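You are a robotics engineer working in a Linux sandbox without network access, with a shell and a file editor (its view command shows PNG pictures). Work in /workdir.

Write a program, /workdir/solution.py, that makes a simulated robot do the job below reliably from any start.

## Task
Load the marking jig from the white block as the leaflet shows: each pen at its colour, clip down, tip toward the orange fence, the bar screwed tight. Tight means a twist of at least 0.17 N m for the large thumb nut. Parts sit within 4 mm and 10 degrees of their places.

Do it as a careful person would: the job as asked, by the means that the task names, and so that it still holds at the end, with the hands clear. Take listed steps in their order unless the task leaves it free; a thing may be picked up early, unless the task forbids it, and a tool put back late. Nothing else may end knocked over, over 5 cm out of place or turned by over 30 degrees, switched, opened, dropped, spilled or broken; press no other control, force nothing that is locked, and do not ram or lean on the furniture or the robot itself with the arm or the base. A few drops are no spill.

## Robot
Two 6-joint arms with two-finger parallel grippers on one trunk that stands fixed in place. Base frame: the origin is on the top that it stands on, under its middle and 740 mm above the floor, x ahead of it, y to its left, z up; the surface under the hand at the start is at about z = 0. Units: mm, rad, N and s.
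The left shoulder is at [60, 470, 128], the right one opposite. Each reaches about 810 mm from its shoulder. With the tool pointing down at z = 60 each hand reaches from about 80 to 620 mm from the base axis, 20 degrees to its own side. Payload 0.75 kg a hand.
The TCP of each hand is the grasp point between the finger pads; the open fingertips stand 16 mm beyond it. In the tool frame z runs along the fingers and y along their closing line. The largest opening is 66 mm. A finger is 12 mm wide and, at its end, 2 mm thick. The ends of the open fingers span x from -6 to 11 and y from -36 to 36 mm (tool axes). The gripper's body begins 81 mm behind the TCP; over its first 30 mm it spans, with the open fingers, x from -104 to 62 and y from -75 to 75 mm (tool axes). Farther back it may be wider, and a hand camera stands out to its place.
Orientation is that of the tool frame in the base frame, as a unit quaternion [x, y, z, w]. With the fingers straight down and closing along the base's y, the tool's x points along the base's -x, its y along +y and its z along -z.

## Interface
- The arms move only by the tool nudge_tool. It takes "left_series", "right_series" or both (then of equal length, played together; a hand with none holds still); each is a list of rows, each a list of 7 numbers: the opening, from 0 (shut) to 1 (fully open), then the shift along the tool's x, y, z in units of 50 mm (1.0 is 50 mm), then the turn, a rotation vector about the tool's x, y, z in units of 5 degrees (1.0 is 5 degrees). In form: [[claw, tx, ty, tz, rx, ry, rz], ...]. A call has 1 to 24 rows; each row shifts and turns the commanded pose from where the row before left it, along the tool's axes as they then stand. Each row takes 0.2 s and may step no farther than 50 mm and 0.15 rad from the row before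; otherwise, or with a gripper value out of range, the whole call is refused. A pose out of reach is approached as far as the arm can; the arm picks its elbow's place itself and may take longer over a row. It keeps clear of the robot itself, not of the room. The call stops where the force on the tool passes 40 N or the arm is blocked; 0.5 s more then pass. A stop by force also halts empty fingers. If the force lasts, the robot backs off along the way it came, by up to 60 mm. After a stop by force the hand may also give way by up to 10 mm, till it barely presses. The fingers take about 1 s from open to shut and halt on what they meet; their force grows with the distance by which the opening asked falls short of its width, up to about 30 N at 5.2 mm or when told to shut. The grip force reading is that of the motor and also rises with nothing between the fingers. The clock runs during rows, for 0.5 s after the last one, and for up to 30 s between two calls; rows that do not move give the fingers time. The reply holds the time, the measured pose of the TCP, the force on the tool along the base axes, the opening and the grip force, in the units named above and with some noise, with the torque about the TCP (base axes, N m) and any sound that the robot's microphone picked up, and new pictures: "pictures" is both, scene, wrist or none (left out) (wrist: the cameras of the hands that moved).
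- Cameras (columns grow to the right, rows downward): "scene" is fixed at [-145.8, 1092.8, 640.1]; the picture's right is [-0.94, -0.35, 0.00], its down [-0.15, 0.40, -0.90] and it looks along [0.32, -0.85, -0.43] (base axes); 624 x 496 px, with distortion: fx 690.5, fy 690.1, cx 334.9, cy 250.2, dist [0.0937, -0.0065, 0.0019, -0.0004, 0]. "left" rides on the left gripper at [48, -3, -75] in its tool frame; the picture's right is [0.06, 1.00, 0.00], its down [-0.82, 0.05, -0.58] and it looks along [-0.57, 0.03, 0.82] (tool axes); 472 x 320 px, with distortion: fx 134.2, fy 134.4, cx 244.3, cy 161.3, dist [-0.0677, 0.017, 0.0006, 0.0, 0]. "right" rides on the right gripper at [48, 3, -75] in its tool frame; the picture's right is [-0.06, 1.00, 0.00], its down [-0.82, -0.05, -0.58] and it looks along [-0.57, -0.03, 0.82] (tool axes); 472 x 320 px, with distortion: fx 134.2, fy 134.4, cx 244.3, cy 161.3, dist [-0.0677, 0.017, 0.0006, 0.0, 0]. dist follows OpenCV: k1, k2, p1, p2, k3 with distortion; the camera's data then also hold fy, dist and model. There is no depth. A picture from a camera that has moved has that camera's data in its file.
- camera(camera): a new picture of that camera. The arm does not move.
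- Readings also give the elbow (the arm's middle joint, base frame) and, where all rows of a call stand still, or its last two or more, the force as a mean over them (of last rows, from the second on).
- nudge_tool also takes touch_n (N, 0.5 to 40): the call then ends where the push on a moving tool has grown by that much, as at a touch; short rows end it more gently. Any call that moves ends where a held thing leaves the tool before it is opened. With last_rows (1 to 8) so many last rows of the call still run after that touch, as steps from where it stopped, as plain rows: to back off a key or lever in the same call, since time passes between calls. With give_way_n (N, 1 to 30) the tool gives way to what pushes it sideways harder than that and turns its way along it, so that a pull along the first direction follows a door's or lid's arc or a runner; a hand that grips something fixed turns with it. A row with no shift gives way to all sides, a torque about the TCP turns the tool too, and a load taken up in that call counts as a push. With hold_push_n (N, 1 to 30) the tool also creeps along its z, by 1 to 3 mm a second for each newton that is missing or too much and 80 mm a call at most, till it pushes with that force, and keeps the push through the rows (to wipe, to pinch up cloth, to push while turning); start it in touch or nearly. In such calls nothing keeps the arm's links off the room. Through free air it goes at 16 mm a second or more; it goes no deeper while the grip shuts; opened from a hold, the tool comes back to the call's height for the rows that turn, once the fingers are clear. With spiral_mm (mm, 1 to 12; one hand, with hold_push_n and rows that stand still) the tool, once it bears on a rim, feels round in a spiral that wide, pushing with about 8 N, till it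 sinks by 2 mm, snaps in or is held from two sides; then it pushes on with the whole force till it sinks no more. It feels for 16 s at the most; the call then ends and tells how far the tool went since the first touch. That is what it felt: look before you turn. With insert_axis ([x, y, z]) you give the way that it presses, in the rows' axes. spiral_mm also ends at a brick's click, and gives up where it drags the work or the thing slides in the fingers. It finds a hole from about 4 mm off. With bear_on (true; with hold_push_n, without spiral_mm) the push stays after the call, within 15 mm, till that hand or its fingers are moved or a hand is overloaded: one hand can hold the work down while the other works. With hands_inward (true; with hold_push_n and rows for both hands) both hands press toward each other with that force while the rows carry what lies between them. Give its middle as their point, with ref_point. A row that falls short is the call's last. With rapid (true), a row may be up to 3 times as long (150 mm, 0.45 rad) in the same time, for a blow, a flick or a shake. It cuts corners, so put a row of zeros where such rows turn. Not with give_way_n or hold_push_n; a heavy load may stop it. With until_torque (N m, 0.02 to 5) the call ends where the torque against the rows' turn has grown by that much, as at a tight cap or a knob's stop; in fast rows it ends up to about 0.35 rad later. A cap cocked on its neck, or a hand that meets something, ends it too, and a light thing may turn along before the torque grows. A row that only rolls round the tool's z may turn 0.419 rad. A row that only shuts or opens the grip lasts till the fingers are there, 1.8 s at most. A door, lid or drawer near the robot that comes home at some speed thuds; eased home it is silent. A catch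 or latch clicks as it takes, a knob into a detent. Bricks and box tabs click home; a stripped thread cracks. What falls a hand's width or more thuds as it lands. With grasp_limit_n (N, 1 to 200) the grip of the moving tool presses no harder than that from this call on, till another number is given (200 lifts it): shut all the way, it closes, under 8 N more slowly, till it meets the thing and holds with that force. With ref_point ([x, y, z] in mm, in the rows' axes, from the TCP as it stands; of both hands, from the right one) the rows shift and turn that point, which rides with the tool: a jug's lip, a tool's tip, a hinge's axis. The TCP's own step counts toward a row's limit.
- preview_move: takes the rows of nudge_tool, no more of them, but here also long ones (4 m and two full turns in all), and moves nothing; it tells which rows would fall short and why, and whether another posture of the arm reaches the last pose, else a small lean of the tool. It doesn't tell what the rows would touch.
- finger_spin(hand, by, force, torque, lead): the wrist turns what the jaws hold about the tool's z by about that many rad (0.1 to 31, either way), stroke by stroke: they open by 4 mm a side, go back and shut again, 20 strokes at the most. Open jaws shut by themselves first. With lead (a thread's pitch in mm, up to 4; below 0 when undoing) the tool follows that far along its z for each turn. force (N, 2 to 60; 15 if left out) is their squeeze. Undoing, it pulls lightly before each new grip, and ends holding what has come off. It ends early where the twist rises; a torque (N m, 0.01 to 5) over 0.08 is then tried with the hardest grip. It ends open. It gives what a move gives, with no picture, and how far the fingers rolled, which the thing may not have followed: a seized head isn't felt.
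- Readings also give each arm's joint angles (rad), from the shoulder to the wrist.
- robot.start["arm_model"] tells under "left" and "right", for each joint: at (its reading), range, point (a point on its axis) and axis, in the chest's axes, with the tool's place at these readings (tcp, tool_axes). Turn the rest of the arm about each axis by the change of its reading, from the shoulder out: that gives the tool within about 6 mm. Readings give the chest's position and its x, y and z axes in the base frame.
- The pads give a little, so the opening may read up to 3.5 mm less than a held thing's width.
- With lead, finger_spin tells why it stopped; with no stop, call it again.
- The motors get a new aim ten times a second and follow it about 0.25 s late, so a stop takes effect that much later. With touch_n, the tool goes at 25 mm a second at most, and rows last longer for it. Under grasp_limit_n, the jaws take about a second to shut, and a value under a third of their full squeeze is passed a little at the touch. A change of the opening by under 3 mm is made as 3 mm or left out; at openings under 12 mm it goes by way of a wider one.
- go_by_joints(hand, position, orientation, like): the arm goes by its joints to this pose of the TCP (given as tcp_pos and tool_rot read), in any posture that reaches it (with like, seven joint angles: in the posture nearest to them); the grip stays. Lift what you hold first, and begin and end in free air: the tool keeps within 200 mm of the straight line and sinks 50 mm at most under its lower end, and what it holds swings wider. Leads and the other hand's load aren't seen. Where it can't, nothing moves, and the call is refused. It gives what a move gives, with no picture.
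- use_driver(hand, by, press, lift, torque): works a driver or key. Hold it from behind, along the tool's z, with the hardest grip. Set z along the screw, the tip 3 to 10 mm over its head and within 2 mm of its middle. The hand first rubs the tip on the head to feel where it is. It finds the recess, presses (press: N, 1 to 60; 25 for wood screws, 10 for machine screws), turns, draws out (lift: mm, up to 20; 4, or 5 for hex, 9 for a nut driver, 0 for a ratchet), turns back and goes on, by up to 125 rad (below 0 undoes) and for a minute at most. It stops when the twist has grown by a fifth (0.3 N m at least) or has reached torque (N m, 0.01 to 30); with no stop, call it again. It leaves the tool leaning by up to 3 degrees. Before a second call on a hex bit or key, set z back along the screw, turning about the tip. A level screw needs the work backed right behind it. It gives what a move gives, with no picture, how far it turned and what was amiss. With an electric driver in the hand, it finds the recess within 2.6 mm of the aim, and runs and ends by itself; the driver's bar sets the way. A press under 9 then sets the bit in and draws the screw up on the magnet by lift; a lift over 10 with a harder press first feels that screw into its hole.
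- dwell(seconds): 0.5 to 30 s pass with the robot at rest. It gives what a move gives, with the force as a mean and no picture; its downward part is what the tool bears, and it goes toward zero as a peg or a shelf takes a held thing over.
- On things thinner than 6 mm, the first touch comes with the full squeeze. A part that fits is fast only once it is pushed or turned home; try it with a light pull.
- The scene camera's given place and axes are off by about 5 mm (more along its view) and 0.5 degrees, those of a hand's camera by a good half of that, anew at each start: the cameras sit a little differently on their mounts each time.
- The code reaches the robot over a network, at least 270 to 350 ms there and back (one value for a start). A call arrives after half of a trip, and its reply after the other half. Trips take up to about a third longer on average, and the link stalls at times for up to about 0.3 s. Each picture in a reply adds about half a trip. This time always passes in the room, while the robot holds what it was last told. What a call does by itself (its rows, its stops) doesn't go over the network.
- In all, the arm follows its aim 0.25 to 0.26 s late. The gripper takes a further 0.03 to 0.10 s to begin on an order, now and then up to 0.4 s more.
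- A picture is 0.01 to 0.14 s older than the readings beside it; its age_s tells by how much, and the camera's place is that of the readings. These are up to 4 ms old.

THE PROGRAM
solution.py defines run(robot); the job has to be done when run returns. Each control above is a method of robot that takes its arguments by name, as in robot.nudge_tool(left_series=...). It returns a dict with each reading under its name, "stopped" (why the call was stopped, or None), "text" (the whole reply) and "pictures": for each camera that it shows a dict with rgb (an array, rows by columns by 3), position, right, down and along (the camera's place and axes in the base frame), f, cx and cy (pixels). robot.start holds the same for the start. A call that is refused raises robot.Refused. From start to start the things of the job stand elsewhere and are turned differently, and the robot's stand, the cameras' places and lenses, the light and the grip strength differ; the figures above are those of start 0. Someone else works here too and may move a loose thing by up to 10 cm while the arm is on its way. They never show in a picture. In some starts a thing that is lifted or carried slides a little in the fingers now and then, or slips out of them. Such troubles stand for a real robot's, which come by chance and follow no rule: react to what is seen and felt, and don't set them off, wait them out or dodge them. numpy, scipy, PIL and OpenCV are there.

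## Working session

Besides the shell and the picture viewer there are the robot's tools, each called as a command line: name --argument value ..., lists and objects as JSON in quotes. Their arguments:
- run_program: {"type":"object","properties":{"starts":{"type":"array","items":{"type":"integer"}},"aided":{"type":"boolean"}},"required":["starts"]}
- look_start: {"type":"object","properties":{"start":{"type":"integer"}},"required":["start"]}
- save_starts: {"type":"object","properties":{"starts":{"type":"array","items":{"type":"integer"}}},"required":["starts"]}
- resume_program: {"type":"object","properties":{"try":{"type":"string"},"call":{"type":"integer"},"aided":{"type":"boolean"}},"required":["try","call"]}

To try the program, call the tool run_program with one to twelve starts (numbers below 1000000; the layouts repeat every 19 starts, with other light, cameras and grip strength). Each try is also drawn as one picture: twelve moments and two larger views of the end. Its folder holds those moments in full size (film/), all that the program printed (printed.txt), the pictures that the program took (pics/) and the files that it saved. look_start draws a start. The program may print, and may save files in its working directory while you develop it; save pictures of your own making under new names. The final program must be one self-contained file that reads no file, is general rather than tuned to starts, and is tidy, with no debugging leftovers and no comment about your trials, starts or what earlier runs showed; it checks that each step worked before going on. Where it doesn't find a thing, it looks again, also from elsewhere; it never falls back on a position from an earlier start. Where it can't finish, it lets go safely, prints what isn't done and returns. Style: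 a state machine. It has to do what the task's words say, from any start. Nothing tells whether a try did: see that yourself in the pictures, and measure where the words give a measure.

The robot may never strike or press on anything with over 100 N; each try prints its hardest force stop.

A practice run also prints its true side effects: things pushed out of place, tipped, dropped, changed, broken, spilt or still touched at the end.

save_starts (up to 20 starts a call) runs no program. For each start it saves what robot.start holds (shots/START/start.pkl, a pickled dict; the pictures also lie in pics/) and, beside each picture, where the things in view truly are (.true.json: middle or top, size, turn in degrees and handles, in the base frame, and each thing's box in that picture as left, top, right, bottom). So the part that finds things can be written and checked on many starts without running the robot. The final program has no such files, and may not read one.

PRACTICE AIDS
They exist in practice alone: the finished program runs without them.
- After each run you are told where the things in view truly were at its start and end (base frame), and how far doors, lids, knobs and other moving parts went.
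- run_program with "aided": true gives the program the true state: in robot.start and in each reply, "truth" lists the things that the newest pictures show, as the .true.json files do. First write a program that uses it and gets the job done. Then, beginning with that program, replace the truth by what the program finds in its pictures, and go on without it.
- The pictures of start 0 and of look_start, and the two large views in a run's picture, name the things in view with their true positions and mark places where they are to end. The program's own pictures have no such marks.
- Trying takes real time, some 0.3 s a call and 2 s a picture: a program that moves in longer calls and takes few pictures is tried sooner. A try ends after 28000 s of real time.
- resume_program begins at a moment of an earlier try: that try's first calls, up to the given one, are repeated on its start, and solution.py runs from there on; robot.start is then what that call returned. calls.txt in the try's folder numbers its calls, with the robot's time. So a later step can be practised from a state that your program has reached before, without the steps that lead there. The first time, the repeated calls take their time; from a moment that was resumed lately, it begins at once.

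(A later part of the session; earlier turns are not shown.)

```bash
cd /workdir && cat src/d_sight.py
```

```text
# ----------------------------------------------------------------------------- seeing the loose things

class Plan:
    """A picture laid flat on a level plane, as balanced colours in cells that run along x and y."""

    def __init__(self, camera, z, xs, ys, cell):
        self.cell = cell
        self.points = np.stack(np.meshgrid(np.arange(*xs, cell), np.arange(*ys, cell), [z], indexing="ij"), -1)[:, :, 0]
        colours, self.visible = camera.read(camera.project(self.points))
        self.colours = np.maximum(colours / balanced(camera), 0.01).astype(np.float32)
        self.glare = np.clip((colours[..., 1] - 232) / 15, 0, 1)

    def mean(self, values, inner, outer):
        """Mean of the values in a ring about each cell."""
        steps = np.arange(-int(outer / self.cell), int(outer / self.cell) + 1) * self.cell
        radii = np.hypot(steps[:, None], steps)
        ring = ((radii >= inner) & (radii <= outer)).astype(np.float32)
        return cv2.filter2D(values.astype(np.float32), -1, ring / ring.sum())

    def roundness(self, values, radius):
        """For each cell, the share of a circle about it across which the values rise outwards."""
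        slopes = np.array(np.gradient(cv2.GaussianBlur(values, None, 0.4 / self.cell), self.cell))
        slopes /= np.hypot(np.linalg.norm(slopes, axis=0), 0.03)
        steps = np.arange(-int(radius / self.cell) - 3, int(radius / self.cell) + 4) * self.cell
        outward = np.array(np.meshgrid(steps, steps, indexing="ij")) / radius
        ring = np.abs(np.linalg.norm(outward, axis=0) - 1) * radius < 0.4
        return sum(cv2.filter2D(slope, -1, part * ring / ring.sum()) for slope, part in zip(slopes, outward))

    def stripe(self, values, length, width):
        """Score and pose (y along it) of the stripe of this size that stands out most from what lies around it."""
        size = int(np.hypot(*values.shape))
        middle, best = np.array(values.shape) / 2, (-np.inf, None)
        signed = ((values - 0.3) * self.visible).astype(np.float32)
        for yaw in np.arange(-90, 90, 2) * DEG:
            axes = turn(Z * yaw)[:2, :2]
            warp = np.c_[axes, middle - axes @ (size / 2, size / 2)][::-1][:, [1, 0, 2]]
            turned = cv2.warpAffine(signed, warp, (size, size), flags=cv2.INTER_LINEAR | cv2.WARP_INVERSE_MAP)
            inside, around = (cv2.blur(turned, (int(length / self.cell + more) | 1, int(width / self.cell + more) | 1))
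                              for more in (0, 8))
            score = 1.7 * inside - around
            cell = np.array(np.unravel_index(score.argmax(), score.shape))
            if score.max() > best[0]:
                offset = (middle + axes @ (cell - size / 2)) * self.cell
                best = score.max(), Pose(self.points[0, 0] + np.r_[offset, 0], turn(Z * yaw))
        return best

    def sketch(self, eye, prisms):
        """The colours that these prisms should give, painted from the lowest to the highest."""
        colours = np.ones_like(self.colours)
        for prism in sorted(prisms, key=lambda prism: prism.corners[:, 2].max()):
            depths = np.maximum(eye[2] - prism.corners[:, 2:], 10)
            flat = eye + (prism.corners - eye) * (eye - self.points[0, 0])[2] / depths
            cells = ((flat - self.points[0, 0])[:, 1::-1] / self.cell).round().astype(np.int32)
            cv2.fillConvexPoly(colours, cv2.convexHull(cells), np.divide(PAINT[prism.paint], PAINT["table"]).tolist())
        return colours


def colour_name(colour, dark):
    """Name of a balanced colour; one without a tint is black below this brightness."""
    r, g, b = colour / (colour.max() + 0.15)
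    strengths = dict(red=r - max(g, b), green=g - max(r, b), blue=b - max(r, g))
    name = max(strengths, key=strengths.get)
    return name if strengths[name] > 0.15 else "black" if colour.mean() < dark else "grey"


def plain_colour(camera, solids, points, dark):
    """Name of the colour at those points that are in plain view; None if they are few."""
    colours, visible = camera.read(camera.project(points))
    sight = points - camera.pose.p
    clear = (visible > 0) & (solids.cast(camera.pose.p, unit(sight))[0] > np.linalg.norm(sight, axis=1) - 4)
    return colour_name(np.median(colours[clear], 0) / balanced(camera), dark) if clear.sum() >= 10 else None


def strip_colour(camera, solids, slot):
    points = np.array([(STRIP_X + dx, SLOT_Y[slot] + dy, PLATE_TOP) for dx in (-3, 0, 3) for dy in (-5, -2, 2, 5)])
    return plain_colour(camera, solids, points, 0.6)


def barrel_colour(camera, solids, hole):
    front = unit((camera.pose.p - HOLES[hole]) * (1, 1, 0))
    points = np.array([HOLES[hole] + Z * z + 5.4 * front + side * np.cross(Z, front)
                       for z in range(56, 126, 3) for side in (-2, 0, 2)])
    return plain_colour(camera, solids, points, 0.42)


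def hole_is_empty(camera, hole):
    """Whether a view from right above shows the dark inside of this hole."""
    points = HOLES[hole] + Z * BLOCK_TOP + [radius * heading(angle) for radius in (1, 2.5, 4) for angle in range(12)]
    return np.percentile((camera.read(camera.project(points))[0] / balanced(camera)).mean(-1), 80) < 0.35


def leaning(hole, top, z):
    """The point at this height on the axis of the pen in this hole, whose top has this middle."""
    foot = HOLES[hole] + Z * PEN_PIVOT_Z
    return foot + (top - foot) * (z - PEN_PIVOT_Z) / (top[2] - PEN_PIVOT_Z)


def pen_top(camera, hole):
    """How round a standing pen's top shows from right above, and its middle."""
    x, y, _ = HOLES[hole]
    plan = Plan(camera, PEN_SHOULDER_Z, (x - 18, x + 18), (y - 18, y + 18), 0.25)
    near = np.linalg.norm(plan.points[..., :2] - (x, y), axis=-1) < 9
    score = plan.roundness(plan.colours.mean(-1), PEN_RADIUS) * near
    return score.max(), plan.points[np.unravel_index(score.argmax(), score.shape)]


def clip_signs(camera, middle):
    """For each degree about this point of a pen's axis, how much a narrow clip darkens the block behind it."""
    rings = middle + [[radius * heading(angle * DEG) for angle in range(360)] for radius in np.arange(7.2, 9.4, 0.3)]
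    shades = gaussian_filter1d(camera.read(camera.project(rings))[0].mean(2), 3, mode="wrap") + 1
    return (np.minimum(np.roll(shades, 18, 1), np.roll(shades, -18, 1)) / shades - 1).mean(0)


def rough_nuts(camera):
    """Places of the brass-coloured spots of a nut's size, the clearest first."""
    plan = Plan(camera, 12, (-60, 580), (-420, 420), 2.0)
    r, g, b = np.moveaxis(plan.colours, -1, 0)
    hue = (g - b) / np.maximum(r - b, 0.01)
    brass = (r - b > 0.3 * r) & (r > 0.25) & (hue > 0.58) & (hue < 1.2) & (plan.visible > 0)
    below = camera.pose.p + (plan.points - camera.pose.p) * camera.pose.p[2] / (camera.pose.p[2] - 12)
    on_tape = brass & (np.abs(below[..., 1] - np.mean(TAPE_Y)) < 12)
    for row in np.flatnonzero(on_tape.any(1)):      # brass is redder than the tape next to it
        about = np.s_[max(row - 22, 0):row + 23]
        brass[row] &= ~on_tape[row] | (hue[row] < max(np.median(hue[about][on_tape[about]]), 0.8) - 0.05)
    score, places = plan.mean(brass, 0, 12), []
    while score.max() > 0.55:
        place = plan.points[np.unravel_index(score.argmax(), score.shape)]
        distances = np.linalg.norm(plan.points - place, axis=-1)
        places.append(plan.points[brass & (distances < 17)].mean(0))
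        score[distances < 24] = 0
    return places


def nut_plan(camera, top):
    """The level plane about a nut's top, how yellow it is in each cell, and the cells near its middle."""
    plan = Plan(camera, top[2], (top[0] - 27, top[0] + 27), (top[1] - 27, top[1] + 27), 0.3)
    r, _, b = np.moveaxis(plan.colours, -1, 0)
    return plan, np.clip(((r - b) / r - 0.08) / 0.3, 0, 1), np.linalg.norm(plan.points - top, axis=-1) < 10


def nut_hole(camera, top):
    """Middle of the hole in a nut whose top is near this point and at its height; None if it does not show.

    The top may mirror the lamp, so glare counts as brass."""
    plan, yellow, near = nut_plan(camera, top)
    chroma = plan.colours[..., 0] - plan.colours[..., 2] * (1 - 0.55 * plan.glare)
    brass = (plan.mean(np.maximum(yellow, plan.glare), 5, 10) > 0.7) & (plan.mean(yellow, 0, 16) > 0.1)
    sure = near & brass & (plan.roundness(chroma, 3.1) > 0.55)
    depth = sure * (1 - plan.mean(chroma, 0, 3.1) / np.maximum(plan.mean(chroma, 4, 6), 0.05))
    return plan.points[depth > 0.9 * depth.max()].mean(0) if depth.max() > 0.15 else None


def nut_is_flipped(camera, hole):
    """Whether a slanted view shows the narrow collar about this hole, rather than the wide head."""
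    plan, yellow, _ = nut_plan(camera, hole)
    rim = np.linalg.norm(plan.points - hole - 10.9 * unit((hole - camera.pose.p) * (1, 1, 0)), axis=-1) < 0.8
    print("   rim", np.maximum(yellow, plan.glare)[rim].mean().round(2))
    return np.maximum(yellow, plan.glare)[rim].mean() < 0.6


def nut_on_stud(camera, stud):
    """Height of the middle of the nut on this stud, from where a slanted view shows its hole; None if there is none."""
    hole = nut_hole(camera, stud + Z * (NUT_HALF + (NUT_STARTED_Z + NUT_HOME_Z) / 2))
    if hole is None:
        return None
    sight = (hole - camera.pose.p) / np.linalg.norm((hole - camera.pose.p)[:2])
    top = hole + sight * ((stud - hole)[:2] @ sight[:2])
    return top[2] - NUT_HALF if np.linalg.norm((top - stud)[:2]) < 1.8 else None


def nut_from_above(camera, place, solids):
    """Pose of the nut near this place: upright if its hole shows, else on its side by the step of its outline."""
    floor = np.median(solids.heights(place + 5 * np.array([0 * X, X, -X, Y, -Y])))
    top = camera.pose.p + (place - camera.pose.p) * (floor + 15 - camera.pose.p[2]) / (place - camera.pose.p)[2]
    hole = nut_hole(camera, top)
    if hole is not None:
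        return Pose(hole - Z * NUT_HALF)
    plan, yellow, near = nut_plan(camera, top)
    offsets, best = plan.points[35:-34, 35:-34] - top, (0.15, None)
    for angle in np.arange(0, 360, 4) * DEG:
        along, across = offsets @ heading(angle), np.abs(offsets @ heading(angle + np.pi / 2))
        shape = ((np.abs(along) < 7.5) & (across < np.where(along > -3.5, 12.5, 8.3))).astype(np.float32)
        score = near * cv2.filter2D(yellow - 0.6, -1, shape / shape.sum())
        if score.max() > best[0]:
            middle = plan.points[np.unravel_index(score.argmax(), score.shape)] - Z * 2.5
            best = score.max(), Pose.from_axes(middle, Z, heading(angle))
    return best[1]


def rough_bar(camera, prisms, z):
    """Score and pose of the long dark stripe at about this height that the known prisms explain least."""
    plan = Plan(camera, z, (130, 560), (-440, 330), 3.0)
    known = cv2.erode(plan.sketch(camera.pose.p, prisms).max(-1), np.ones((3, 3))) < 0.65
    return plan.stripe(np.clip((0.52 - plan.colours.max(-1)) / 0.15, 0, np.where(known, 0.35, 1)), 320, 20)


def at_rest(pose, solids, length, radius):
    """The pose of a rod (y along it) with the height and slope at which it lies on what is under it."""
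    steps = np.linspace(-length / 2, length / 2, 80)
    heights = np.max([solids.heights(pose.outer(steps[:, None] * Y + side * X)) for side in (-4, 0, 4)], 0)
    slope = min(np.linspace(-0.5, 0.5, 201), key=lambda slope: (heights - slope * steps).max() + abs(slope))
    return rod_frame(np.r_[pose.p[:2], (heights - slope * steps).max() + radius], pose.R[:, 1] * (1, 1, 0) + Z * slope)


def bar_at_rest(pose, solids):
    return at_rest(pose, solids, 316, 10) @ ON_EDGE if on_edge(pose) else at_rest(pose, solids, 316, BAR_HALF)


def locate_bar(camera, guesses, others, lengthways=4.0):
    """Pose of the bar where it lies, from the guess that fits best; None if it is not there."""
    solids, best = Solids(others), (0.55, None)
    for pose in guesses:
        for share, reach in ((1, 16), (0.4, 8)):
            pose = bar_at_rest(pose, solids)
            prior = own_spread(along_bar(pose), (4 * share, lengthways * share, 0.5), (0.2, 0.2, 1.5 * share))
            pose, match = locate_thing(camera, BAR, pose, others, prior, reach)
        print("   bar", pose.p, on_edge(pose), match.count, round(match.good, 2))
        if match.count > 30 and match.good > best[0]:
            best = match.good + 0.05, bar_at_rest(pose, solids)
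    return best[1]


def bar_on_studs(camera, seat, others):
    """Whether the bar lies flat at this pose."""
    pose, match = locate_thing(camera, BAR, seat, others, spread((1, 1, 3), (1, 1, 0.5)), 10)
    print("   bar seat", pose.minus(seat) / [1, 1, 1, DEG, DEG, DEG], match.count, round(match.good, 2))
    return match.good > 0.35 and (np.abs(pose.minus(seat)) < (2, 2.5, 5.5, 2 * DEG, 1, DEG)).all()


def bar_shift(camera, pose, span):
    """How far along itself the bar lies from this pose, by its nearer hole and end; None if they do not show."""
    way = np.sign(pose.inner(camera.pose.p)[1])
    across, along = np.meshgrid(np.arange(-7.5, 7.6, 0.5), np.arange(-22, 19, 0.5))
    radii = np.hypot(across, along)
    body, hole, beyond = (radii > 5) & (along < 11), radii < 2.8, along > 14.5
    best = 0.8, None
    for shift in np.arange(-span, span + 0.1, 0.5):
        points = np.stack([across, way * (BAR_HOLE + along) + shift, np.full_like(along, BAR_HALF)], -1)
        colours, visible = camera.read(camera.project(pose.outer(points)))
        own = np.median(colours[body], 0)
        unlike = np.minimum(np.abs(colours - own).max(-1) / (0.4 * own.mean() + 1), 1)
        score = unlike[hole].mean() + unlike[beyond].mean() - 3 * unlike[body].mean()
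        if visible.all() and score > best[0]:
            best = score, shift
    return best[1]


def own_spread(pose, shift, angle):
    """Covariance of a pose from deviations along and about its own axes."""
    axes = np.kron(np.eye(2), pose.R)
    return axes @ spread(shift, angle) @ axes.T


def facing(camera, pose):
    """The pen's pose rolled so that its x axis points away from the camera."""
    return Pose.from_axes(pose.p, pose.p - camera.pose.p, pose.R[:, 2])


def pen_edges(camera, pose, colour):
    """The outline of a pen, the ends of its barrel and the dots on its back."""
    rows = []       # point, direction, and 1 or -1 where it gets brighter towards the tip or the button
    for (z0, r0), (z1, r1), count in (((-54, 5.9), (8, 5.9), 16), ((8, 5.7), (49, 5.7), 12),
                                      ((53, 4.9), (68, 1.8), 10), ((-68, 2.7), (-62, 2.7), 3)):
        rows += [(0, side * r, z, 0, side * (r1 - r0), z1 - z0, 0) for side in (1, -1)
                 for z, r in np.linspace((z0, r0), (z1, r1), count)]
    ends = 4 if colour == "grey" else 16
    for z, radius, width, count, sign in ((50.5, 5.7, 0.7, ends, 1), (-55.7, 5.9, 0.7, ends, -1),
                                          (70.3, 0.5, 1, 4, 0), (-70, 2.7, 0.5, 4, 0)):
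        rows += [(-radius * np.cos(a), radius * np.sin(a), z, np.sin(a), np.cos(a), 0, sign)
                 for a in np.linspace(-width, width, count)]
    rows += [(-5.9, 0, z - 2 * sign, 0, 1, 0, sign) for z in 11.1 + 10.3 * np.arange(4) for sign in (1, -1)]
    rows, pose = np.array(rows), facing(camera, pose)
    edges = Edges(camera, pose.outer(rows[:, :3]), rows[:, 3:6] @ pose.R.T)
    forward = ((camera.project(edges.points + pose.R[:, 2]) - edges.pixels) * edges.across).sum(1)
    edges.contrast = (np.sign(forward) * rows[:, 6])[:, None] * np.ones(3)
    return edges.subset(camera.read(edges.pixels)[1] > 0)


def fit_pen(camera, start, colour, shift, angle, reach):
    """Corrects a pen's pose within these deviations: away from the camera, sideways and lengthways."""
    def view(step, _):
        return pen_edges(camera, start.nudged(step), colour), start.nudged(step).p

    match = Match(view, own_spread(facing(camera, start), shift, (*angle, 0.01)), reach)
    return start.nudged(match.step), match


def locate_pen(camera, pose, colour, across, along, pitch):
    """Corrects a pen's place and direction, searching first sideways and then lengthways."""
    depth, fits = 0.3 * along, []
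    for side in (pose, fit_pen(camera, pose, colour, (0.1, across, 0.1), (across, 0.1), 12)[0]):
        for start in (side, fit_pen(camera, side, colour, (depth, 0.2, along), (0.2, pitch), 24)[0]):
            fits.append(fit_pen(camera, start, colour, (depth, across, along), (across, pitch), 0))
    return max(fits, key=lambda fit: fit[1].good - 0.02 * np.linalg.norm(fit[0].p - pose.p) / along)


def locate_held_pen(camera, pose, colour, outward, sure):
    """Corrects the pose of a pen that may have slid outward in the fingers or, unless sure, in any way."""
    starts = [pose.moved(outward * slide) for slide in (0, 3.5)]
    if not sure:
        starts += [(facing(camera, pose) @ Pose(along * Z, turn(Y * pitch * DEG))).moved(outward * slide)
                   for slide in (-4, 1, 6) for along in (-6, 0, 6) for pitch in (-7, 0, 7)]
    fits = [fit_pen(camera, start, colour, (2, 0.4, 2), (0.4, 1 if sure else 2.5), reach)
            for start in starts for reach in (0, 12)]
    return max(fits, key=lambda fit: fit[1].good - 0.008 * np.linalg.norm(fit[0].p - pose.p))


def pen_in_slot(camera, slot, colour):
    """Pose of the pen at this slot (None if none shows), and whether it lies deep in it."""
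    pose, match = locate_pen(camera, lying(slot), colour, 1.5, 3, 1)
    miss = pose.minus(lying(slot))
    print("   seat", slot, miss / [1, 1, 1, DEG, DEG, DEG], round(match.good, 2), colour, lying_colour(camera, pose))
    if match.good < 0.55:
        return None, False
    return pose, (np.abs(miss) < (3.4, 1.6, 2.8, 1, 2.2 * DEG, 1.4 * DEG)).all()


def pen_likeness(plan, sketch, colour):
    """How much each cell looks like a pen of this colour that the sketch does not explain, from 0 to 1."""
    near, shade, expected = np.ones((5, 5)), plan.colours.max(-1), sketch.max(-1)
    low, high = cv2.erode(expected, near), cv2.dilate(expected, near)
    plain = np.clip((0.3 - np.ptp(plan.colours, axis=-1) / (shade + 0.15)) / 0.1, 0, 1)
    if colour == "black":
        return plain * np.clip((np.minimum(0.42 * low, 0.36) - cv2.erode(shade, near[:2, :2])) / 0.08, 0, 1)
    if colour == "grey":
        bright = (shade - 0.55) / 0.1 * np.where(high < 0.7, 1, 0.4)
        ribbed = (0.88 - cv2.erode(shade, near) / cv2.dilate(shade, near)) / 0.2 * (high - low < 0.05)
        return plain * np.clip(np.where(expected < 0.7, bright * (low > 0.48), ribbed * (shade > 0.45)), 0, 1)
    return tints(plan.colours)[colour] * (cv2.dilate(tints(sketch)[colour], near) < 0.1)


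def rough_pens(camera, prisms, colour, middle, span):
    """Scores and poses (y along them) of the stripes that may be a stray pen of this colour, the clearest first."""
    x, y, _ = middle
    plan = Plan(camera, 20, (x - span, min(x + span, 505)), (max(y - span, -360), y + span), 1.5)
    values, stripes = pen_likeness(plan, plan.sketch(camera.pose.p, prisms), colour).astype(np.float32), []
    values -= cv2.morphologyEx(values, cv2.MORPH_OPEN, np.ones((14, 14)))
    while len(stripes) < 3:
        score, pose = plan.stripe(values, 110, 10)
        print("   stripe", round(score, 2), pose.p, round(np.arctan2(*pose.R[1::-1, 1]) / DEG))
        if score < 0.18:
            break
        stripes.append((score, pose))
        values[(np.abs(pose.inner(plan.points)[..., :2]) < (12, 75)).all(-1)] = 0
    return stripes


def dottedness(camera, pose):
    """How clearly a pen shows its dots on the half towards the tip: below 0 if that is plain, 0 if it is hidden."""
    along, around = np.meshgrid(np.arange(9, 45, 0.5), np.arange(-45, 46, 5) * DEG)
    points = facing(camera, pose).outer(np.stack([-5.8 * np.cos(around), 5.8 * np.sin(around), along], -1))
    colours, visible = camera.read(camera.project(points))
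    shades = colours.min(-1) * visible
    shades -= visible * shades.sum(1, keepdims=True) / (visible.sum(1, keepdims=True) + 1e-6)
    waves = [abs((shades * np.exp(1j * (2 * np.pi * along / 10.35 + count * around))).sum()) for count in (6, -6)]
    return visible.mean() * (min(waves) / (np.abs(shades).sum() + 1) - 0.18)


def which_way(camera, pose):
    """Above 0 if the pen's dots agree with the way that it points in this pose, below 0 if it points the other way."""
    return dottedness(camera, pose) - dottedness(camera, pose @ rotation(X, np.pi))


def find_pen(camera, stripe, colour, solids):
    """How well a pen fits about along this stripe, whichever way it points, and its pose."""
    fits = []
    for way, shift in itertools.product((Y, -Y), (0, -12, 12)):
        pose = at_rest(stripe @ Pose(shift * Y), solids, 116, PEN_RADIUS) @ Pose.from_axes((0, 0, 0), -Z, way)
        for across, along, pitch in ((4, 5 if shift else 12, 4), (1.5, 4, 2)):
            pose, match = locate_pen(camera, pose, colour, across, along, pitch)
        fits.append((match.good * (match.count > 60), pose))
    good, pose = max(fits, key=lambda fit: fit[0] + which_way(camera, fit[1]))
    print("   pen", colour, [(round(float(g), 2), round(float(which_way(camera, p)), 2)) for g, p in fits], pose.p, pose.R[:, 2], lying_colour(camera, pose))
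    return good, pose


def lying_colour(camera, pose):
    points = facing(camera, pose).outer([(-5.5, side, z) for z in range(-48, 5, 4) for side in (-3.5, -2, 2, 3.5)])
    colours, visible = camera.read(camera.project(points))
    return colour_name(np.median(colours[visible > 0], 0) / balanced(camera), 0.42) if visible.sum() >= 10 else None


def locate_easel(camera, others):
    """Pose of the foot of the leaflet's easel, by the outline of the bright sheet; None if that is not clear."""
    camera = copy.copy(camera)
    rest, block = box((300, 478), (-140, 140), (15, 16), "white"), box((300, 456), (205, 305), (47, 48), "white")
    for prism in others + [rest, block]:
        camera.hide_prism(prism, 2)
    corners = np.array([(0, -210, 1), (0, 210, 1), (193, 210, 265), (193, -210, 265), (0, -210, 1)])
    points = np.vstack([np.linspace(a, b, 42)[1:-1] for a, b in zip(corners, corners[1:])])
    directions = np.repeat(np.diff(corners, axis=0), 40, 0)

    def fit(start):
        """The pose near this one at which the picture gets brighter and warmer into the outline."""
        def view(step, _):
            pose = start.nudged(step)
            edges = Edges(camera, pose.outer(points), directions @ pose.R.T)
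            inward = camera.project(pose.outer(0.99 * points + 0.01 * points.mean(0))) - edges.pixels
            edges.contrast = np.sign((inward * edges.across).sum(1))[:, None] * np.array([1, 0.8, -0.3])
            return edges.subset(camera.read(edges.pixels)[1] > 0), pose.p

        match = Match(view, spread((14, 30, 1), (0.3, 0.5, 3)), 30)
        return start.nudged(match.step), match

    fits = [fit(Pose((505, y, 0))) for y in (-20, 20, 60, 100, 140)]
    pose, match = max(fits, key=lambda found: (found[1].good - 0.5) * found[1].count)
    return pose if match.good > 0.6 and match.count > 25 else None


def find_easel(views, others):
    """The room that the easel takes up, by the near views of it and, where they agree, by the others; or None."""
    feet = {camera: foot for camera in views if (foot := locate_easel(camera, others))}
    near = [foot for camera, foot in feet.items() if camera.pose.p[0] > 260]
    if not near:
        return None
    foot, sides = min(near, key=lambda pose: pose.p[0]), np.array([pose.p[1] for pose in feet.values()])
    agreed = (np.abs(sides - np.median(sides)) < 15).sum() > 1
    return easel(foot.moved(-8 * X) @ Pose(Y * (np.median(sides) - foot.p[1])), 240 if agreed else 330)
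```

```bash
cd /workdir && cat tmp/rows2.py; cat tmp/pic.py; cat tmp/t13.py; ls runs/039_start142 runs/039_start142/film; ls runs/039_start142/pics | head -8; ls runs/039_start142/pics | wc -l
```

```text
import sys,re; sys.path.insert(0,'/workdir/tmp')
from lk import *
ims=[]
for d in sorted(glob.glob('/workdir/runs/'+sys.argv[1])):
    txt=open(d+'/log.txt').read().split('== check_pens')[0]
    last={}; n=None
    for l in txt.split('\n'):
        if m:=re.match(r'look (\d+) ',l): n=int(m[1])
        if m:=re.match(r'   seat (\d+) ',l): last[int(m[1])]=n
    parts=[]
    for s in range(10):
        c=load(d,last[s])['camera']; y=SLOT_Y[s]
        P=np.stack(np.meshgrid(np.arange(236,330,0.6),np.arange(y+10,y-10,-0.6),[31.],indexing='ij'),-1)[:,:,0]
        parts.append(np.clip(c.read(c.project(P))[0]*200/balanced(c),0,255).astype(np.uint8)[...,::-1])
    im=np.hstack(parts).copy(); cv2.putText(im,d[-3:],(2,12),0,0.45,(0,255,255),1); ims.append(im)
sheet(ims,4)
import sys,glob,cv2,numpy as np
sys.path.insert(0,'/workdir/tmp')
from lk import sheet
d,k,cols=sys.argv[1],float(sys.argv[2]),int(sys.argv[3])
ims=[]
for n in sys.argv[4:]:
    f=glob.glob(f'/workdir/runs/{d}/pics/{int(n):03d}_*.png')[0]
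    im=cv2.resize(cv2.imread(f),None,fx=k,fy=k,interpolation=cv2.INTER_CUBIC); cv2.putText(im,f.split('/')[-1][:-4],(4,14),0,0.5,(0,200,255),1); ims.append(im)
sheet(ims,cols)
import sys; sys.path.insert(0,'/workdir/tmp')
from lk import *
import re, lib, types
tot=[0,0,0]
for d in sorted(glob.glob('/workdir/runs/03[3456]*_start*'),key=lambda d:int(d.split('start')[1])%19):
    try: txt=open(d+'/log.txt').read()
    except: continue
    st=Station(); job=types.SimpleNamespace(station=st)
    for m in list(re.finditer(r'== survey.*?(?=\n==)',txt,re.S))[:3]:
        Ds=[load(d,int(x)) for x in re.findall(r'look (\d+) ',m.group(0))]
        if not Ds: continue
        bars=[t for D in Ds for t in D['truth'] if 'bar' in t['name']][:1]
        st.easel=find_easel([D['camera'] for D in Ds],[BAR[0].placed(Pose(t['centre'])) for t in bars]) or st.easel
        st.things=[Thing(k,Pose(p,R),col,seat) for k,p,R,col,seat in Ds[0]['things'] if k=='nut' and seat]
        T={tuple(np.array(t['centre']).round()) for D in Ds for t in D['truth'] if 'nut' in t['name'] and t['centre'][2]<30}
        P=[p for D in Ds for p in Job.nut_places(job,D['camera'])]
        fp=[p[:2].round() for p in P if all(np.linalg.norm((p-t)[:2])>25 for t in T)]
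        hits=[sum(np.linalg.norm((p-t)[:2])<20 for p in P) for t in T]
        c=st.easel.corners
        print(int(d.split('start')[1])%19,d[-3:],c[0,:2].round(),c[3,:2].round(),[int(h) for h in hits],fp)
runs/039_start142:
calls.txt
film
film.png
pics
printed.txt
solution.py

runs/039_start142/film:
00_0s.png
01_36s.png
02_92s.png
03_142s.png
04_201s.png
05_286s.png
06_450s.png
07_621s.png
08_775s.png
09_909s.png
10_1123s.png
11_1311s.png
000_left.json
000_left.png
000_right.json
000_right.png
000_scene.json
000_scene.png
006_right.json
006_right.png
256
```

```bash
cd /workdir && cat src/e_grips.py; cat src/b_station.py
```

```text
# ----------------------------------------------------------------------------- ways to hold things

DOWN = Pose.from_axes((0, 0, 0), -X, -Z).R
PAD = np.array([3.5, 0, 10])        # the point between the fingertips that holds the bar
PEN_OPENING = 26.0
BAR_RISE = 3.5                      # how far that point stays above the bar's middle in a deep grip
BAR_BALANCE = 50.0                  # held farther than this from its middle, the bar cannot be lifted level
NUT_DEPTH, SCREW_DEPTH = 11.5, 13.0     # how far the TCP stays above a nut's middle, to lift it and to turn it


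def over(place, z, front, point=1.5 * X):
    """Pose of the tool pointing down at this height, with its x at this heading and this point of it over the place."""
    return Pose.from_axes(place + Z * z, heading(front), -Z) @ Pose(-point * (1, 1, 0))


def pen_grip(roll):
    """Pose in the tool frame of a pen that is held from the side, with its clip away from the hand."""
    pen = Pose.from_axes(PAD, Z, np.array([np.cos(30 * DEG), 0, np.sin(30 * DEG)]))
    return pen @ Pose(6 * Z) @ rotation(Z, roll)


def rod_grip(way, shift, slant, lean, rise):
    """Pose of the tool in the frame of a rod (y along it): shifted and slanted along the rod, and leaning across it."""
    axes = Pose.from_axes((0, 0, 0), way * Y, way * Y * np.sin(slant) - Z * np.cos(slant))
    return Pose((0, shift, rise)) @ rotation(Y, lean) @ axes @ Pose(-PAD)


def squared_grip(way, shift, slant, _, rise):
    """The same grip once the fingers have rolled a flat-sided rod to their lean."""
    return rod_grip(way, shift, slant, 0, rise)


def roomy(obstacles, opening, pose, room=0.3, berth=0):
    """Whether the hand has this much room at this pose, and its body a berth on top of that."""
    points = hand_points(opening)
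    return (obstacles.clearance(pose.outer(points)) > room + np.interp(points[:, 2], (-70, 0), (berth, 0))).all()


def free_spots(obstacles, outline):
    """Places on the table between the robot and the jig where there is room for these points."""
    spots = [np.array([x, y, 0.0]) for x in (135, 160) for y in range(-200, 201, 20)]
    return [spot for spot in spots if obstacles.clearance(spot + outline + 8 * Z).min() > 6]


def slot_roll(arm, slot):
    """How far the hand has to lean about a pen to reach this slot with it."""
    for roll in np.array([0, 5, 10, 15, 20]) * DEG:
        place = lying(slot) @ pen_grip(roll).inverse()
        if arm.ease(place, place.moved(Z * 50)) > 0.08:
            break
    return roll


def slot_view(arm, slot):
    """Pose of the tool from which its camera looks down on a pen in this slot."""
    return lying(slot).moved(Z * 40) @ pen_grip(slot_roll(arm, slot)).inverse()


def plan_pen(arm, pen, slot):
    """The grip that gets this pen from its hole into the slot, and the heading that its clip needs for it."""
    obstacles, hole, roll = arm.obstacles(but=pen), pen.seat[1], slot_roll(arm, slot)
    options = []
    for offset in np.array([0, -10, 10, -20, 20, -30]) * DEG:
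        way = (90 if hole < 5 else 270) * DEG + offset
        grasp = standing(hole, way) @ pen_grip(0).inverse()
        poses = [grasp, grasp.moved(Z * 55), grasp @ Pose(-35 * Z)]
        if all(roomy(obstacles, PEN_OPENING, pose, 2) for pose in poses):
            options.append((min(arm.ease(*poses), 0.12), -abs(offset), way))
    if not options or max(options)[0] < 0.02:
        raise Trouble(f"no grip for the pen in hole {hole}")
    return pen_grip(roll), max(options)[2] - roll


def bar_seat(pose):
    """Pose on the studs of a bar that lies this way round."""
    return Pose(BAR_SEAT) @ rotation(Z, 0 if pose.R[1, 1] > 0 else np.pi)


def plan_bar(arms, bar):
    """The arm, grip and opening that take the bar, if possible deep and near its middle; None if there are none."""
    seat, options = bar_seat(bar.pose), []
    for arm in arms:
        obstacles, away = arm.obstacles(but=bar), arm.chain.sign * seat.R[1, 1]
        for shift, slant, lean, rise, opening in itertools.product(
                (0, -12, 12, -24, 24, -36, 36, -100, 100, -148, 148), (30, 20, 10, 40), (0, -7, 7, -14, 14, -21, 21),
                (BAR_RISE, 8), (36, 30)):
            cost = abs(shift) / 8 + abs(slant - 30) / 10 + abs(lean) / 7 + (36 - opening) / 6 + rise
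            options.append((cost, arm, obstacles, (away, shift, slant * DEG, lean * DEG, rise), opening))
    for _, arm, obstacles, style, opening in sorted(options, key=lambda option: option[0]):
        grasp, place = along_bar(bar.pose) @ rod_grip(*style), seat @ squared_grip(*style)
        poses = [grasp, grasp.moved(Z * 70)]
        if abs(style[1]) < BAR_BALANCE:
            poses += [place, place.moved(Z * 50)]
        if (arm.ease(*poses) > 0.08 and roomy(obstacles, opening, grasp)
                and roomy(obstacles, opening + 4, grasp.moved(Z * 8))):
            return arm, style, opening
    return None


def plan_drag(arm):
    """The step across the bar that takes it, held by an end, to where it has most room."""
    obstacles, pose = arm.obstacles(), arm.pose()
    bar = pose @ arm.held
    line = bar.outer(np.arange(-160, 161, 10)[:, None] * Y + 8 * Z)
    steps = [unit(bar.R[:, 0] * (1, 1, 0)) * length + 2 * Z for length in (36, -36, 24, -24, 12, -12)]
    steps = [step for step in steps
             if arm.ease(pose.moved(step)) > 0.02 and roomy(obstacles, 30, pose.moved(step + Z * 6))]
    if not steps:
        raise Trouble("no room to drag the bar")
    return max(steps, key=lambda step: sum(np.minimum(obstacles.clearance(line + share * step), 12).mean()
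                                           for share in (0.4, 0.7, 1)))


def plan_bar_aside(arm):
    """Where the held bar is laid, and the tool's pose for it; one that is held on edge is leant to fall flat."""
    obstacles, bar, edgeways = arm.obstacles(), arm.pose() @ arm.held, arm.width < 16
    outline = np.array([(x, y, 0) for x in (-22, 0, 22) for y in range(-160, 161, 20)])
    spots = [BAR_REST] + sorted(free_spots(obstacles, outline), key=lambda spot: (-spot[0], abs(spot[1] - bar.p[1])))
    options = list(itertools.product(spots, np.array([45, -45, 39, -39]) * DEG)) if edgeways else []
    for spot, lean in options + [(spot, 0) for spot in spots]:
        flat = Pose(spot + Z * BAR_HALF, bar_seat(bar).R)
        leant = Pose(flat.p - 12 * np.sign(lean) * X) @ rotation(Y, lean) @ Pose((0, 0, 0), flat.R)
        pose = (leant @ ON_EDGE if edgeways else leant) @ arm.held.inverse()
        pose = pose.moved(Z * (spot[2] + 1 - pose.outer(arm.carried()[0].corners)[:, 2].min()))
        if arm.ease(pose, pose.moved(Z * 30), pose @ Pose(-25 * Z)) > 0.03 and roomy(obstacles, arm.width + 6, pose):
            return flat, pose
    raise Trouble("no place to lay the bar down")


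def plan_nut(own, other, nut):
    """The arm, pose and opening that take the nut, and whether that grip is straight enough to screw it on."""
    axis, options = nut.pose.R[:, 2], []
    fronts = [heading(a) for a in np.arange(0, 360, 15) * DEG] if abs(axis[2]) > 0.7 else [axis, -axis]
    styles = [(own, True, 0, NUT_DEPTH)] if axis[2] > 0.9 else []
    styles += itertools.product((own, other), [False], range(-45, 46, 15), (NUT_DEPTH, 14))
    for (arm, straight, tilt, depth), front in itertools.product(styles, fronts):
        axes = Pose.from_axes(nut.pose.p, front, -Z) @ rotation(Y, tilt * DEG)
        pose = axes @ Pose((0 if straight else -3, 0, -depth))
        ease = arm.ease(pose, pose @ Pose(-40 * Z))
        cost = np.arccos(np.clip(-axis @ axes.R[:, 2], -1, 1)) / (15 * DEG) + depth / 3 + 0.2 * front[0] - 10 * straight
        if ease > 0.06:
            options += [(cost - 2 * min(ease, 0.4) - opening / 10, arm, pose, opening, straight)
                        for opening in (44, 36, 32)]
    obstacles = {arm: arm.obstacles(but=nut) for arm in (own, other)}
    for _, arm, pose, opening, straight in sorted(options, key=lambda option: option[0]):
        if roomy(obstacles[arm], opening, pose) and roomy(obstacles[arm], opening + 5, pose.moved(Z * 3)):
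            return arm, pose, opening, straight
    raise Trouble(f"no grip for the nut at {nut.pose.p.round()}")


def plan_handover(giver, taker):
    """Where the giver sets its nut down so that the taker can take it: the tool's pose, and the nut's afterwards."""
    obstacles, corners = giver.obstacles(), np.vstack([prism.corners for prism in giver.carried()])
    spots = free_spots(obstacles, 34 * np.array([X, -X, Y, -Y, 0 * X]))
    options, here = [], giver.pose().p
    for spot, angle, tilt in itertools.product(spots, np.arange(0, 360, 30) * DEG, range(-50, 51, 10)):
        axes = Pose.from_axes(spot, heading(angle), -Z) @ rotation(Y, tilt * DEG)
        lean = np.arccos(np.clip((axes @ giver.held).R[2, 2], -1, 1)) / DEG
        cost = min(lean, 60 + abs(lean - 90))
        if lean < 22 or abs(lean - 90) < 22:
            pose = axes @ Pose(-giver.held.p)
            pose = pose.moved(Z * (0.5 - pose.outer(corners)[:, 2].min()))
            options.append((cost + 0.1 * abs(tilt) + 0.02 * np.linalg.norm(spot - here), spot, pose, lean < 22))
    reach = {tuple(spot): taker.ease(Pose(spot + 19 * Z, DOWN), Pose(spot + 60 * Z, DOWN)) for spot in spots}
    options = [(cost - 40 * min(giver.ease(pose), reach[tuple(spot)], 0.4), spot, pose, stands)
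               for cost, spot, pose, stands in options]
    for _, spot, pose, stands in sorted(options, key=lambda option: option[0]):
        if min(giver.ease(pose, pose.moved(Z * 40)), reach[tuple(spot)]) > 0.06 and roomy(obstacles, 40, pose, 0):
            return pose, upright(spot) if stands else Pose(spot + 12.5 * Z, (pose @ giver.held).R)
    raise Trouble("no place to set the nut down")


def plan_stray(arms, pen):
    """The arm, grip and opening that take a stray pen, if possible so that it can be stood in the block; or None."""
    options = []
    for arm, way, shift, slant, lean in itertools.product(arms, (1, -1), (0, 12, -16, 28, -34, 44), (30, 5, -25, 45),
                                                          (0, -15, 15, -30, 30, -45, 45)):
        handy = arm.side == "left" and way > 0 and slant >= 30 and abs(shift) < 20
        cost = abs(shift) / 12 + abs(slant - 20) / 15 + abs(lean) / 12 - 8 * handy
        options.append((cost, arm, (way, shift, slant * DEG, lean * DEG)))
    obstacles = {arm: arm.obstacles(but=pen) for arm in arms}
    for _, arm, style in sorted(options, key=lambda option: option[0]):
        grasp = along_pen(pen.pose) @ rod_grip(*style, 0)
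        if arm.ease(grasp, grasp.moved(Z * 40)) < 0.05:
            continue
        for rise, opening in itertools.product((0.5, 2.5, 4.5), (PEN_OPENING, 20)):
            if all(roomy(obstacles[arm], opening, grasp.moved(Z * (rise + above)), 0, 8) for above in (0, 6, 20, 40)):
                return arm, (*style, rise), opening
    return None


def plan_aside(giver, taker):
    """Where on the table the giver lays its pen so that the taker can take it handily: the tool's pose there."""
    obstacles, options = giver.obstacles(), []
    held = Pose.from_axes(giver.held.p, Z, giver.held.R[:, 2])
    for angle in np.arange(0, 360, 30) * DEG:
        outline = rotation(Z, angle).outer([(x, y, 0) for x in range(-80, 81, 20) for y in (-25, 0, 25)])
        for spot in free_spots(obstacles, outline):
            pen = Pose.from_axes(spot + Z * (PEN_RADIUS + 3), -Z, heading(angle))
            pose, grasp = pen @ held.inverse(), along_pen(pen) @ rod_grip(1, 0, 30 * DEG, 0, 0)
            ease = giver.ease(pose, pose.moved(Z * 40))
            if ease > 0.05:
                handiness = np.clip(taker.ease(grasp, grasp.moved(Z * 40)), -0.3, 0.4)
                options.append((min(ease, 0.2) + handiness, pose, grasp))
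    for _, pose, grasp in sorted(options, key=lambda option: -option[0]):
        if roomy(obstacles, PEN_OPENING, pose, -2, 12) and roomy(obstacles, PEN_OPENING, grasp, -2, 12):
            return pose
    raise Trouble("no place to lay the pen down")


def plan_return(arm):
    """The pose in which the held pen can be stood in a free hole, and that hole; None if there is none."""
    obstacles, held = arm.obstacles(), Pose.from_axes(arm.held.p, Z, arm.held.R[:, 2])
    for hole in sorted(set(arm.station.free_holes()) - arm.station.unseen, reverse=True):
        for way in (270 if hole >= 5 else 70) * DEG + np.array([0, -10, 10, -20, 20]) * DEG:
            pose = (standing(hole, way) @ held.inverse()).moved(Z * 15)
            poses = [pose, pose.moved(Z * 40), pose @ Pose(-35 * Z)]
            if arm.ease(*poses) > 0.02 and all(roomy(obstacles, PEN_OPENING, pose, 2, 4) for pose in poses):
                return Pose(HOLES[hole] + Z * PEN_STANDING_Z, (pose @ arm.held).R), hole
    return None


# ----------------------------------------------------------------------------- the station

COLOURS = ("blue", "red", "green", "grey", "black")     # in the order in which the leaflet loads them
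PLATE_TOP = 11.8
SLOT_Y = 117.0 - 26.0 * np.arange(10)
STRIP_X = 220.2
WALL_X, FENCE_X = 239.1, 384.3
STUDS = {"left": np.array([347.1, 147.0, 0]), "right": np.array([347.1, -147.0, 0])}
STUD_SHOULDER, STUD_TOP = 34.0, 58.0
BLOCK_TOP = 47.6
HOLES = [np.array([261.0 + 42 * column, y, 0]) for y in (231.0, 279.0) for column in range(5)]
PEN_RADIUS, PEN_HALF = 5.9, 70.0
PEN_STANDING_Z, PEN_LYING_Z = 76.0, 27.4
PEN_SHOULDER_Z, PEN_CLIP_Z, PEN_PIVOT_Z = 134.0, 122.0, 28.0
BAR_SEAT, BAR_REST = np.array([347.1, 0, 41.0]), np.array([460.0, 0, 15.6])
ON_EDGE = rotation(Y, 90 * DEG)
BAR_HALF, BAR_HOLE, NUT_HALF = 5.8, 147.0, 7.5
NUT_STARTED_Z, NUT_HOME_Z = 60.5, 54.7
TAPE_Y = (-307.4, -292.0)


def fixtures():
    """The table with its tape, the jig, the block, the bar's rest and the nuts' tray."""
    parts = [box((-300, 900), (-900, 560), (-5, 0), "table", "none"),
             box((209.7, 396.7), (-159.5, 159.5), (0, PLATE_TOP), "plate"),
             box((233.3, WALL_X), (-130.5, 130.5), (PLATE_TOP, 29.2), "white"),
             box((FENCE_X, 392.2), (-130.5, 130.5), (PLATE_TOP, 34), "orange"),
             box((211, 229.5), (-130.3, 130.3), (PLATE_TOP, PLATE_TOP + 0.2), "white", "top"),
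             box((235.1, 455.2), (209.8, 300.1), (0, BLOCK_TOP), "white"),
             box((40, 500), TAPE_Y, (0, 0.1), "yellow", "top"),
             box((245.3, 354.9), (-239.6, -200.1), (0, 7.7), "white"),
             box((438.1, 481.9), (-129.8, 129.8), (0, 5.5), "white")]
    parts += [box((438.1, 481.9), (y - 5.8, y + 5.8), (5.5, 15.6), "white") for y in (110, -110)]
    parts += [post(x, -220, 2.2, (7.7, 20), "steel", "none", 6) for x in (270, 330)]
    tooth = np.array([(-11, PLATE_TOP), (-11, 22.1), (-4.1, 29.1), (4.1, 29.1), (11, 22.1), (11, PLATE_TOP)])
    half_tooth = np.vstack([tooth[:3], [(0.9, 29.1), (0.9, PLATE_TOP)]])
    outlines = [tooth + (y - 13, 0) for y in SLOT_Y[:-1]]
    outlines += [(half_tooth + (130, 0)) * (side, 1) for side in (1, -1)]
    for near, far in ((269.2, 283.2), (341.0, 353.1)):
        parts += [Prism([(near, y, z) for y, z in outline], X * (far - near), "white") for outline in outlines]
    for x, y, _ in STUDS.values():
        parts.append(post(x, y, 6.8, (PLATE_TOP, STUD_SHOULDER), "steel"))
        parts.append(post(x, y, 3, (STUD_SHOULDER, STUD_TOP), "steel", "none", 8))
        parts += [post(screw, np.sign(y) * 148, 4.9, (PLATE_TOP, 14), "black", sides=10) for screw in (225.2, 382.1)]
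    return parts


def easel(foot, half_width):
    """The room that a leaflet on its easel takes up."""
    wedge = np.array([(0, -half_width, 0), (204, -half_width, 280), (330, -half_width, 0)])
    return Prism(wedge, Y * 2 * half_width, "white").placed(foot)


def neighbour():
    """The station on the other side of the tape."""
    return [easel(Pose((485, -630, 0)), 250), box((222, 440), (-800, -355), (0, 35), "white"),
            box((240, 420), (-800, -377), (0, 110), "white")]


def pen_shape(colour):
    """A pen about its middle, with z towards its tip and x towards its clip."""
    return [post(0, 0, PEN_RADIUS, (-55.7, 50.5), colour),
            post(0, 0, 2.7, (-PEN_HALF, -58.7), "chrome", sides=6),
            post(0, 0, 5.6, (-58.7, -55.7), "chrome", "none", 8),
            post(0, 0, 5.4, (50.5, PEN_HALF), "chrome", sides=8, taper=0.25)]


# The bar about its middle, with y along it; the nut about its middle, with its collar towards -z.
BAR = [box((-9.8, 9.8), (-159.6, 159.6), (-5.6, 6), "bar"),
       *(post(0, y, 3.5, (6, 6.1), "hole", "top", 8) for y in (BAR_HOLE, -BAR_HOLE))]
NUT = [post(0, 0, 12.3, (-3.5, 7.5), "brass", sides=16), post(0, 0, 8.3, (-7.5, -3.5), "brass"),
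       post(0, 0, 3, (-7.6, 7.6), "hole", sides=8)]
SHAPES = dict(bar=BAR, nut=NUT, pen=pen_shape("grey"), **{colour: pen_shape(colour) for colour in COLOURS})


def standing(hole, clip):
    """Pose of a pen that stands in this hole with its clip at this heading."""
    return Pose.from_axes(HOLES[hole] + Z * PEN_STANDING_Z, heading(clip), -Z)


def lying(slot):
    """Pose of a pen that lies in this slot as the leaflet shows."""
    return Pose.from_axes((FENCE_X - PEN_HALF - 2.3, SLOT_Y[slot], PEN_LYING_Z), -Z, X)


def along_pen(pose):
    return rod_frame(pose.p, pose.R[:, 2])


def along_bar(pose):
    return rod_frame(pose.p, pose.R[:, 1])


def on_edge(bar):
    return abs(bar.R[2, 2]) < 0.7


def upright(place):
    """Pose of a nut whose collar rests on this place."""
    return Pose(place + Z * NUT_HALF)


def started_nut(side):
    return Pose(STUDS[side] + Z * NUT_STARTED_Z)


def balanced(camera):
    """The camera's colours with the cast taken out, so that the table comes out at 1."""
    bright = camera.rgb[camera.mask > 0]
    bright = bright[bright.sum(1) >= np.percentile(bright.sum(1), 55)]
    return np.median(bright, 0)


def tints(colours):
    """How strongly each balanced colour is orange, blue, red or green, from 0 to 1."""
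    r, g, b = np.moveaxis(colours / (colours.max(-1, keepdims=True) + 0.08), -1, 0)
    return {name: np.clip(value, 0, 1) for name, value in dict(
        orange=np.minimum((g - b - 0.08) * 8, (r - g - 0.2) * 8), blue=(b - np.maximum(r, g) - 0.15) * 6,
        red=np.minimum((r - g - 0.3) * 6, (b - g + 0.16) * 12), green=(g - np.maximum(r, b) - 0.12) * 6).items()}


def rough_station(camera):
    """Pose of the station as this camera has it, by the fence, the dark plate and the coloured strip."""
    cell, middle = 4.0, np.array([305.0, 0, 20])
    steps = np.arange(-110, 111) * cell
    grid = np.stack(np.meshgrid(steps, steps, [0.0], indexing="ij"), -1)[:, :, 0]
    patch = np.s_[68:153, 68:153]
    x, y, _ = np.moveaxis(grid[patch] + middle, -1, 0)
    wanted = [(abs(x - 388) < 8) & (abs(y) < 130), (abs(x - STRIP_X) < 10) & (abs(y) < 130),
              (abs(x - 312) < 24) & (abs(y) < 155) | (abs(x - 254) < 10) & (abs(y) < 155)]
    wanted = [(w / w.sum()).astype(np.float32) for w in wanted]
    white, best = balanced(camera), (-1.0, None)
    for yaw in np.arange(-32, 33, 4) * DEG:
        frame = Pose(middle, turn(Z * yaw))
        colours, visible = camera.read(camera.project(frame.outer(grid)))
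        tint = tints(colours / white)
        shade = (colours / white).mean(-1)
        found = [2 * tint["orange"], 1.5 * (tint["blue"] + tint["red"] + tint["green"]),
                 0.5 * ((shade < 0.75) & (shade > 0.15))]
        score = sum(cv2.matchTemplate((f * visible).astype(np.float32), w, cv2.TM_CCORR) for f, w in zip(found, wanted))
        i, j = np.unravel_index(score.argmax(), score.shape)
        if score[i, j] > best[0]:
            best = score[i, j], frame @ Pose(np.array([i - 68, j - 68, 0]) * cell - middle)
    return best[1]


class Thing:
    """A pen, the bar or a nut. Its seat is ("hole", n), ("slot", n), ("stud", side), ("studs", 0) or None."""

    def __init__(self, kind, pose, colour=None, seat=None):
        self.kind, self.pose, self.colour, self.seat = kind, pose, colour, seat

    def prisms(self, pose=None):
        return [prism.placed(pose or self.pose) for prism in SHAPES[self.colour or self.kind]]


class Station:
    """What is known of the things at the station."""

    def __init__(self):
        self.fixtures = fixtures()
        self.strip = []                     # colour that each slot asks for
        self.things = []                    # loose things whose place is known and that no hand holds
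        self.unseen = set()                 # holes that a lost pen may have fallen into
        self.easel = easel(Pose((466, 0, 0)), 330)      # until it is seen, as near and as wide as it can be

    def all(self, kind):
        return [thing for thing in self.things if thing.kind == kind]

    def at(self, *seat):
        return next((thing for thing in self.things if thing.seat == seat), None)

    def free_holes(self):
        return [hole for hole in range(len(HOLES)) if not self.at("hole", hole)]

    def missing(self):
        """Colours that the strip asks for and that no known pen has."""
        return list((Counter(self.strip) - Counter(pen.colour for pen in self.all("pen"))).elements())

    def fixed(self):
        patches = [box((STRIP_X - 6.8, STRIP_X + 6.8), (y - 9.8, y + 9.8), (PLATE_TOP, PLATE_TOP + 0.3),
                       colour.replace("grey", "table"), "top") for y, colour in zip(SLOT_Y, self.strip)]
        return self.fixtures + patches

    def loose(self, but=None):
        return [prism for thing in self.things if thing is not but for prism in thing.prisms()]

    def prisms(self, but=None):
        return self.fixed() + self.loose(but)

    def obstacles(self, but=None):
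        """All that a hand must keep off, with the pens that may stand where it has not looked."""
        unseen = [prism.placed(standing(hole, 0)) for hole in self.unseen for prism in SHAPES["pen"]]
        return self.prisms(but) + unseen + [self.easel] + neighbour()

    def miss(self, thing):
        """Takes note that a thing has gone."""
        if thing in self.things:
            self.things.remove(thing)
        if thing.kind == "pen":
            self.unseen = set(self.free_holes())

    def locate(self, camera, prior, reach):
        return locate_camera(camera, Solids(self.fixed(), self.loose()).edges, prior, reach)

    def find(self, camera):
        """Locates a camera that knows nothing of where the station stands."""
        camera = camera.at(rough_station(camera).inverse() @ camera.pose)
        orbit = np.eye(6)
        orbit[:3, 3:] = np.cross(np.eye(3), camera.pose.p - (305, 0, 20)).T
        fits = []
        for shift in (0, 20, -20, 40, -40):     # the teeth repeat, so a fit may be a slot off
            seen = camera.at(camera.pose.moved(Y * shift))
            for prior in (spread(7, 3), spread(3, 1.5)):
                seen, match = self.locate(seen, orbit @ prior @ orbit.T, 24)
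            fits.append((seen, match))
        return max(fits, key=lambda fit: fit[1].good * fit[1].count ** 0.25)
```

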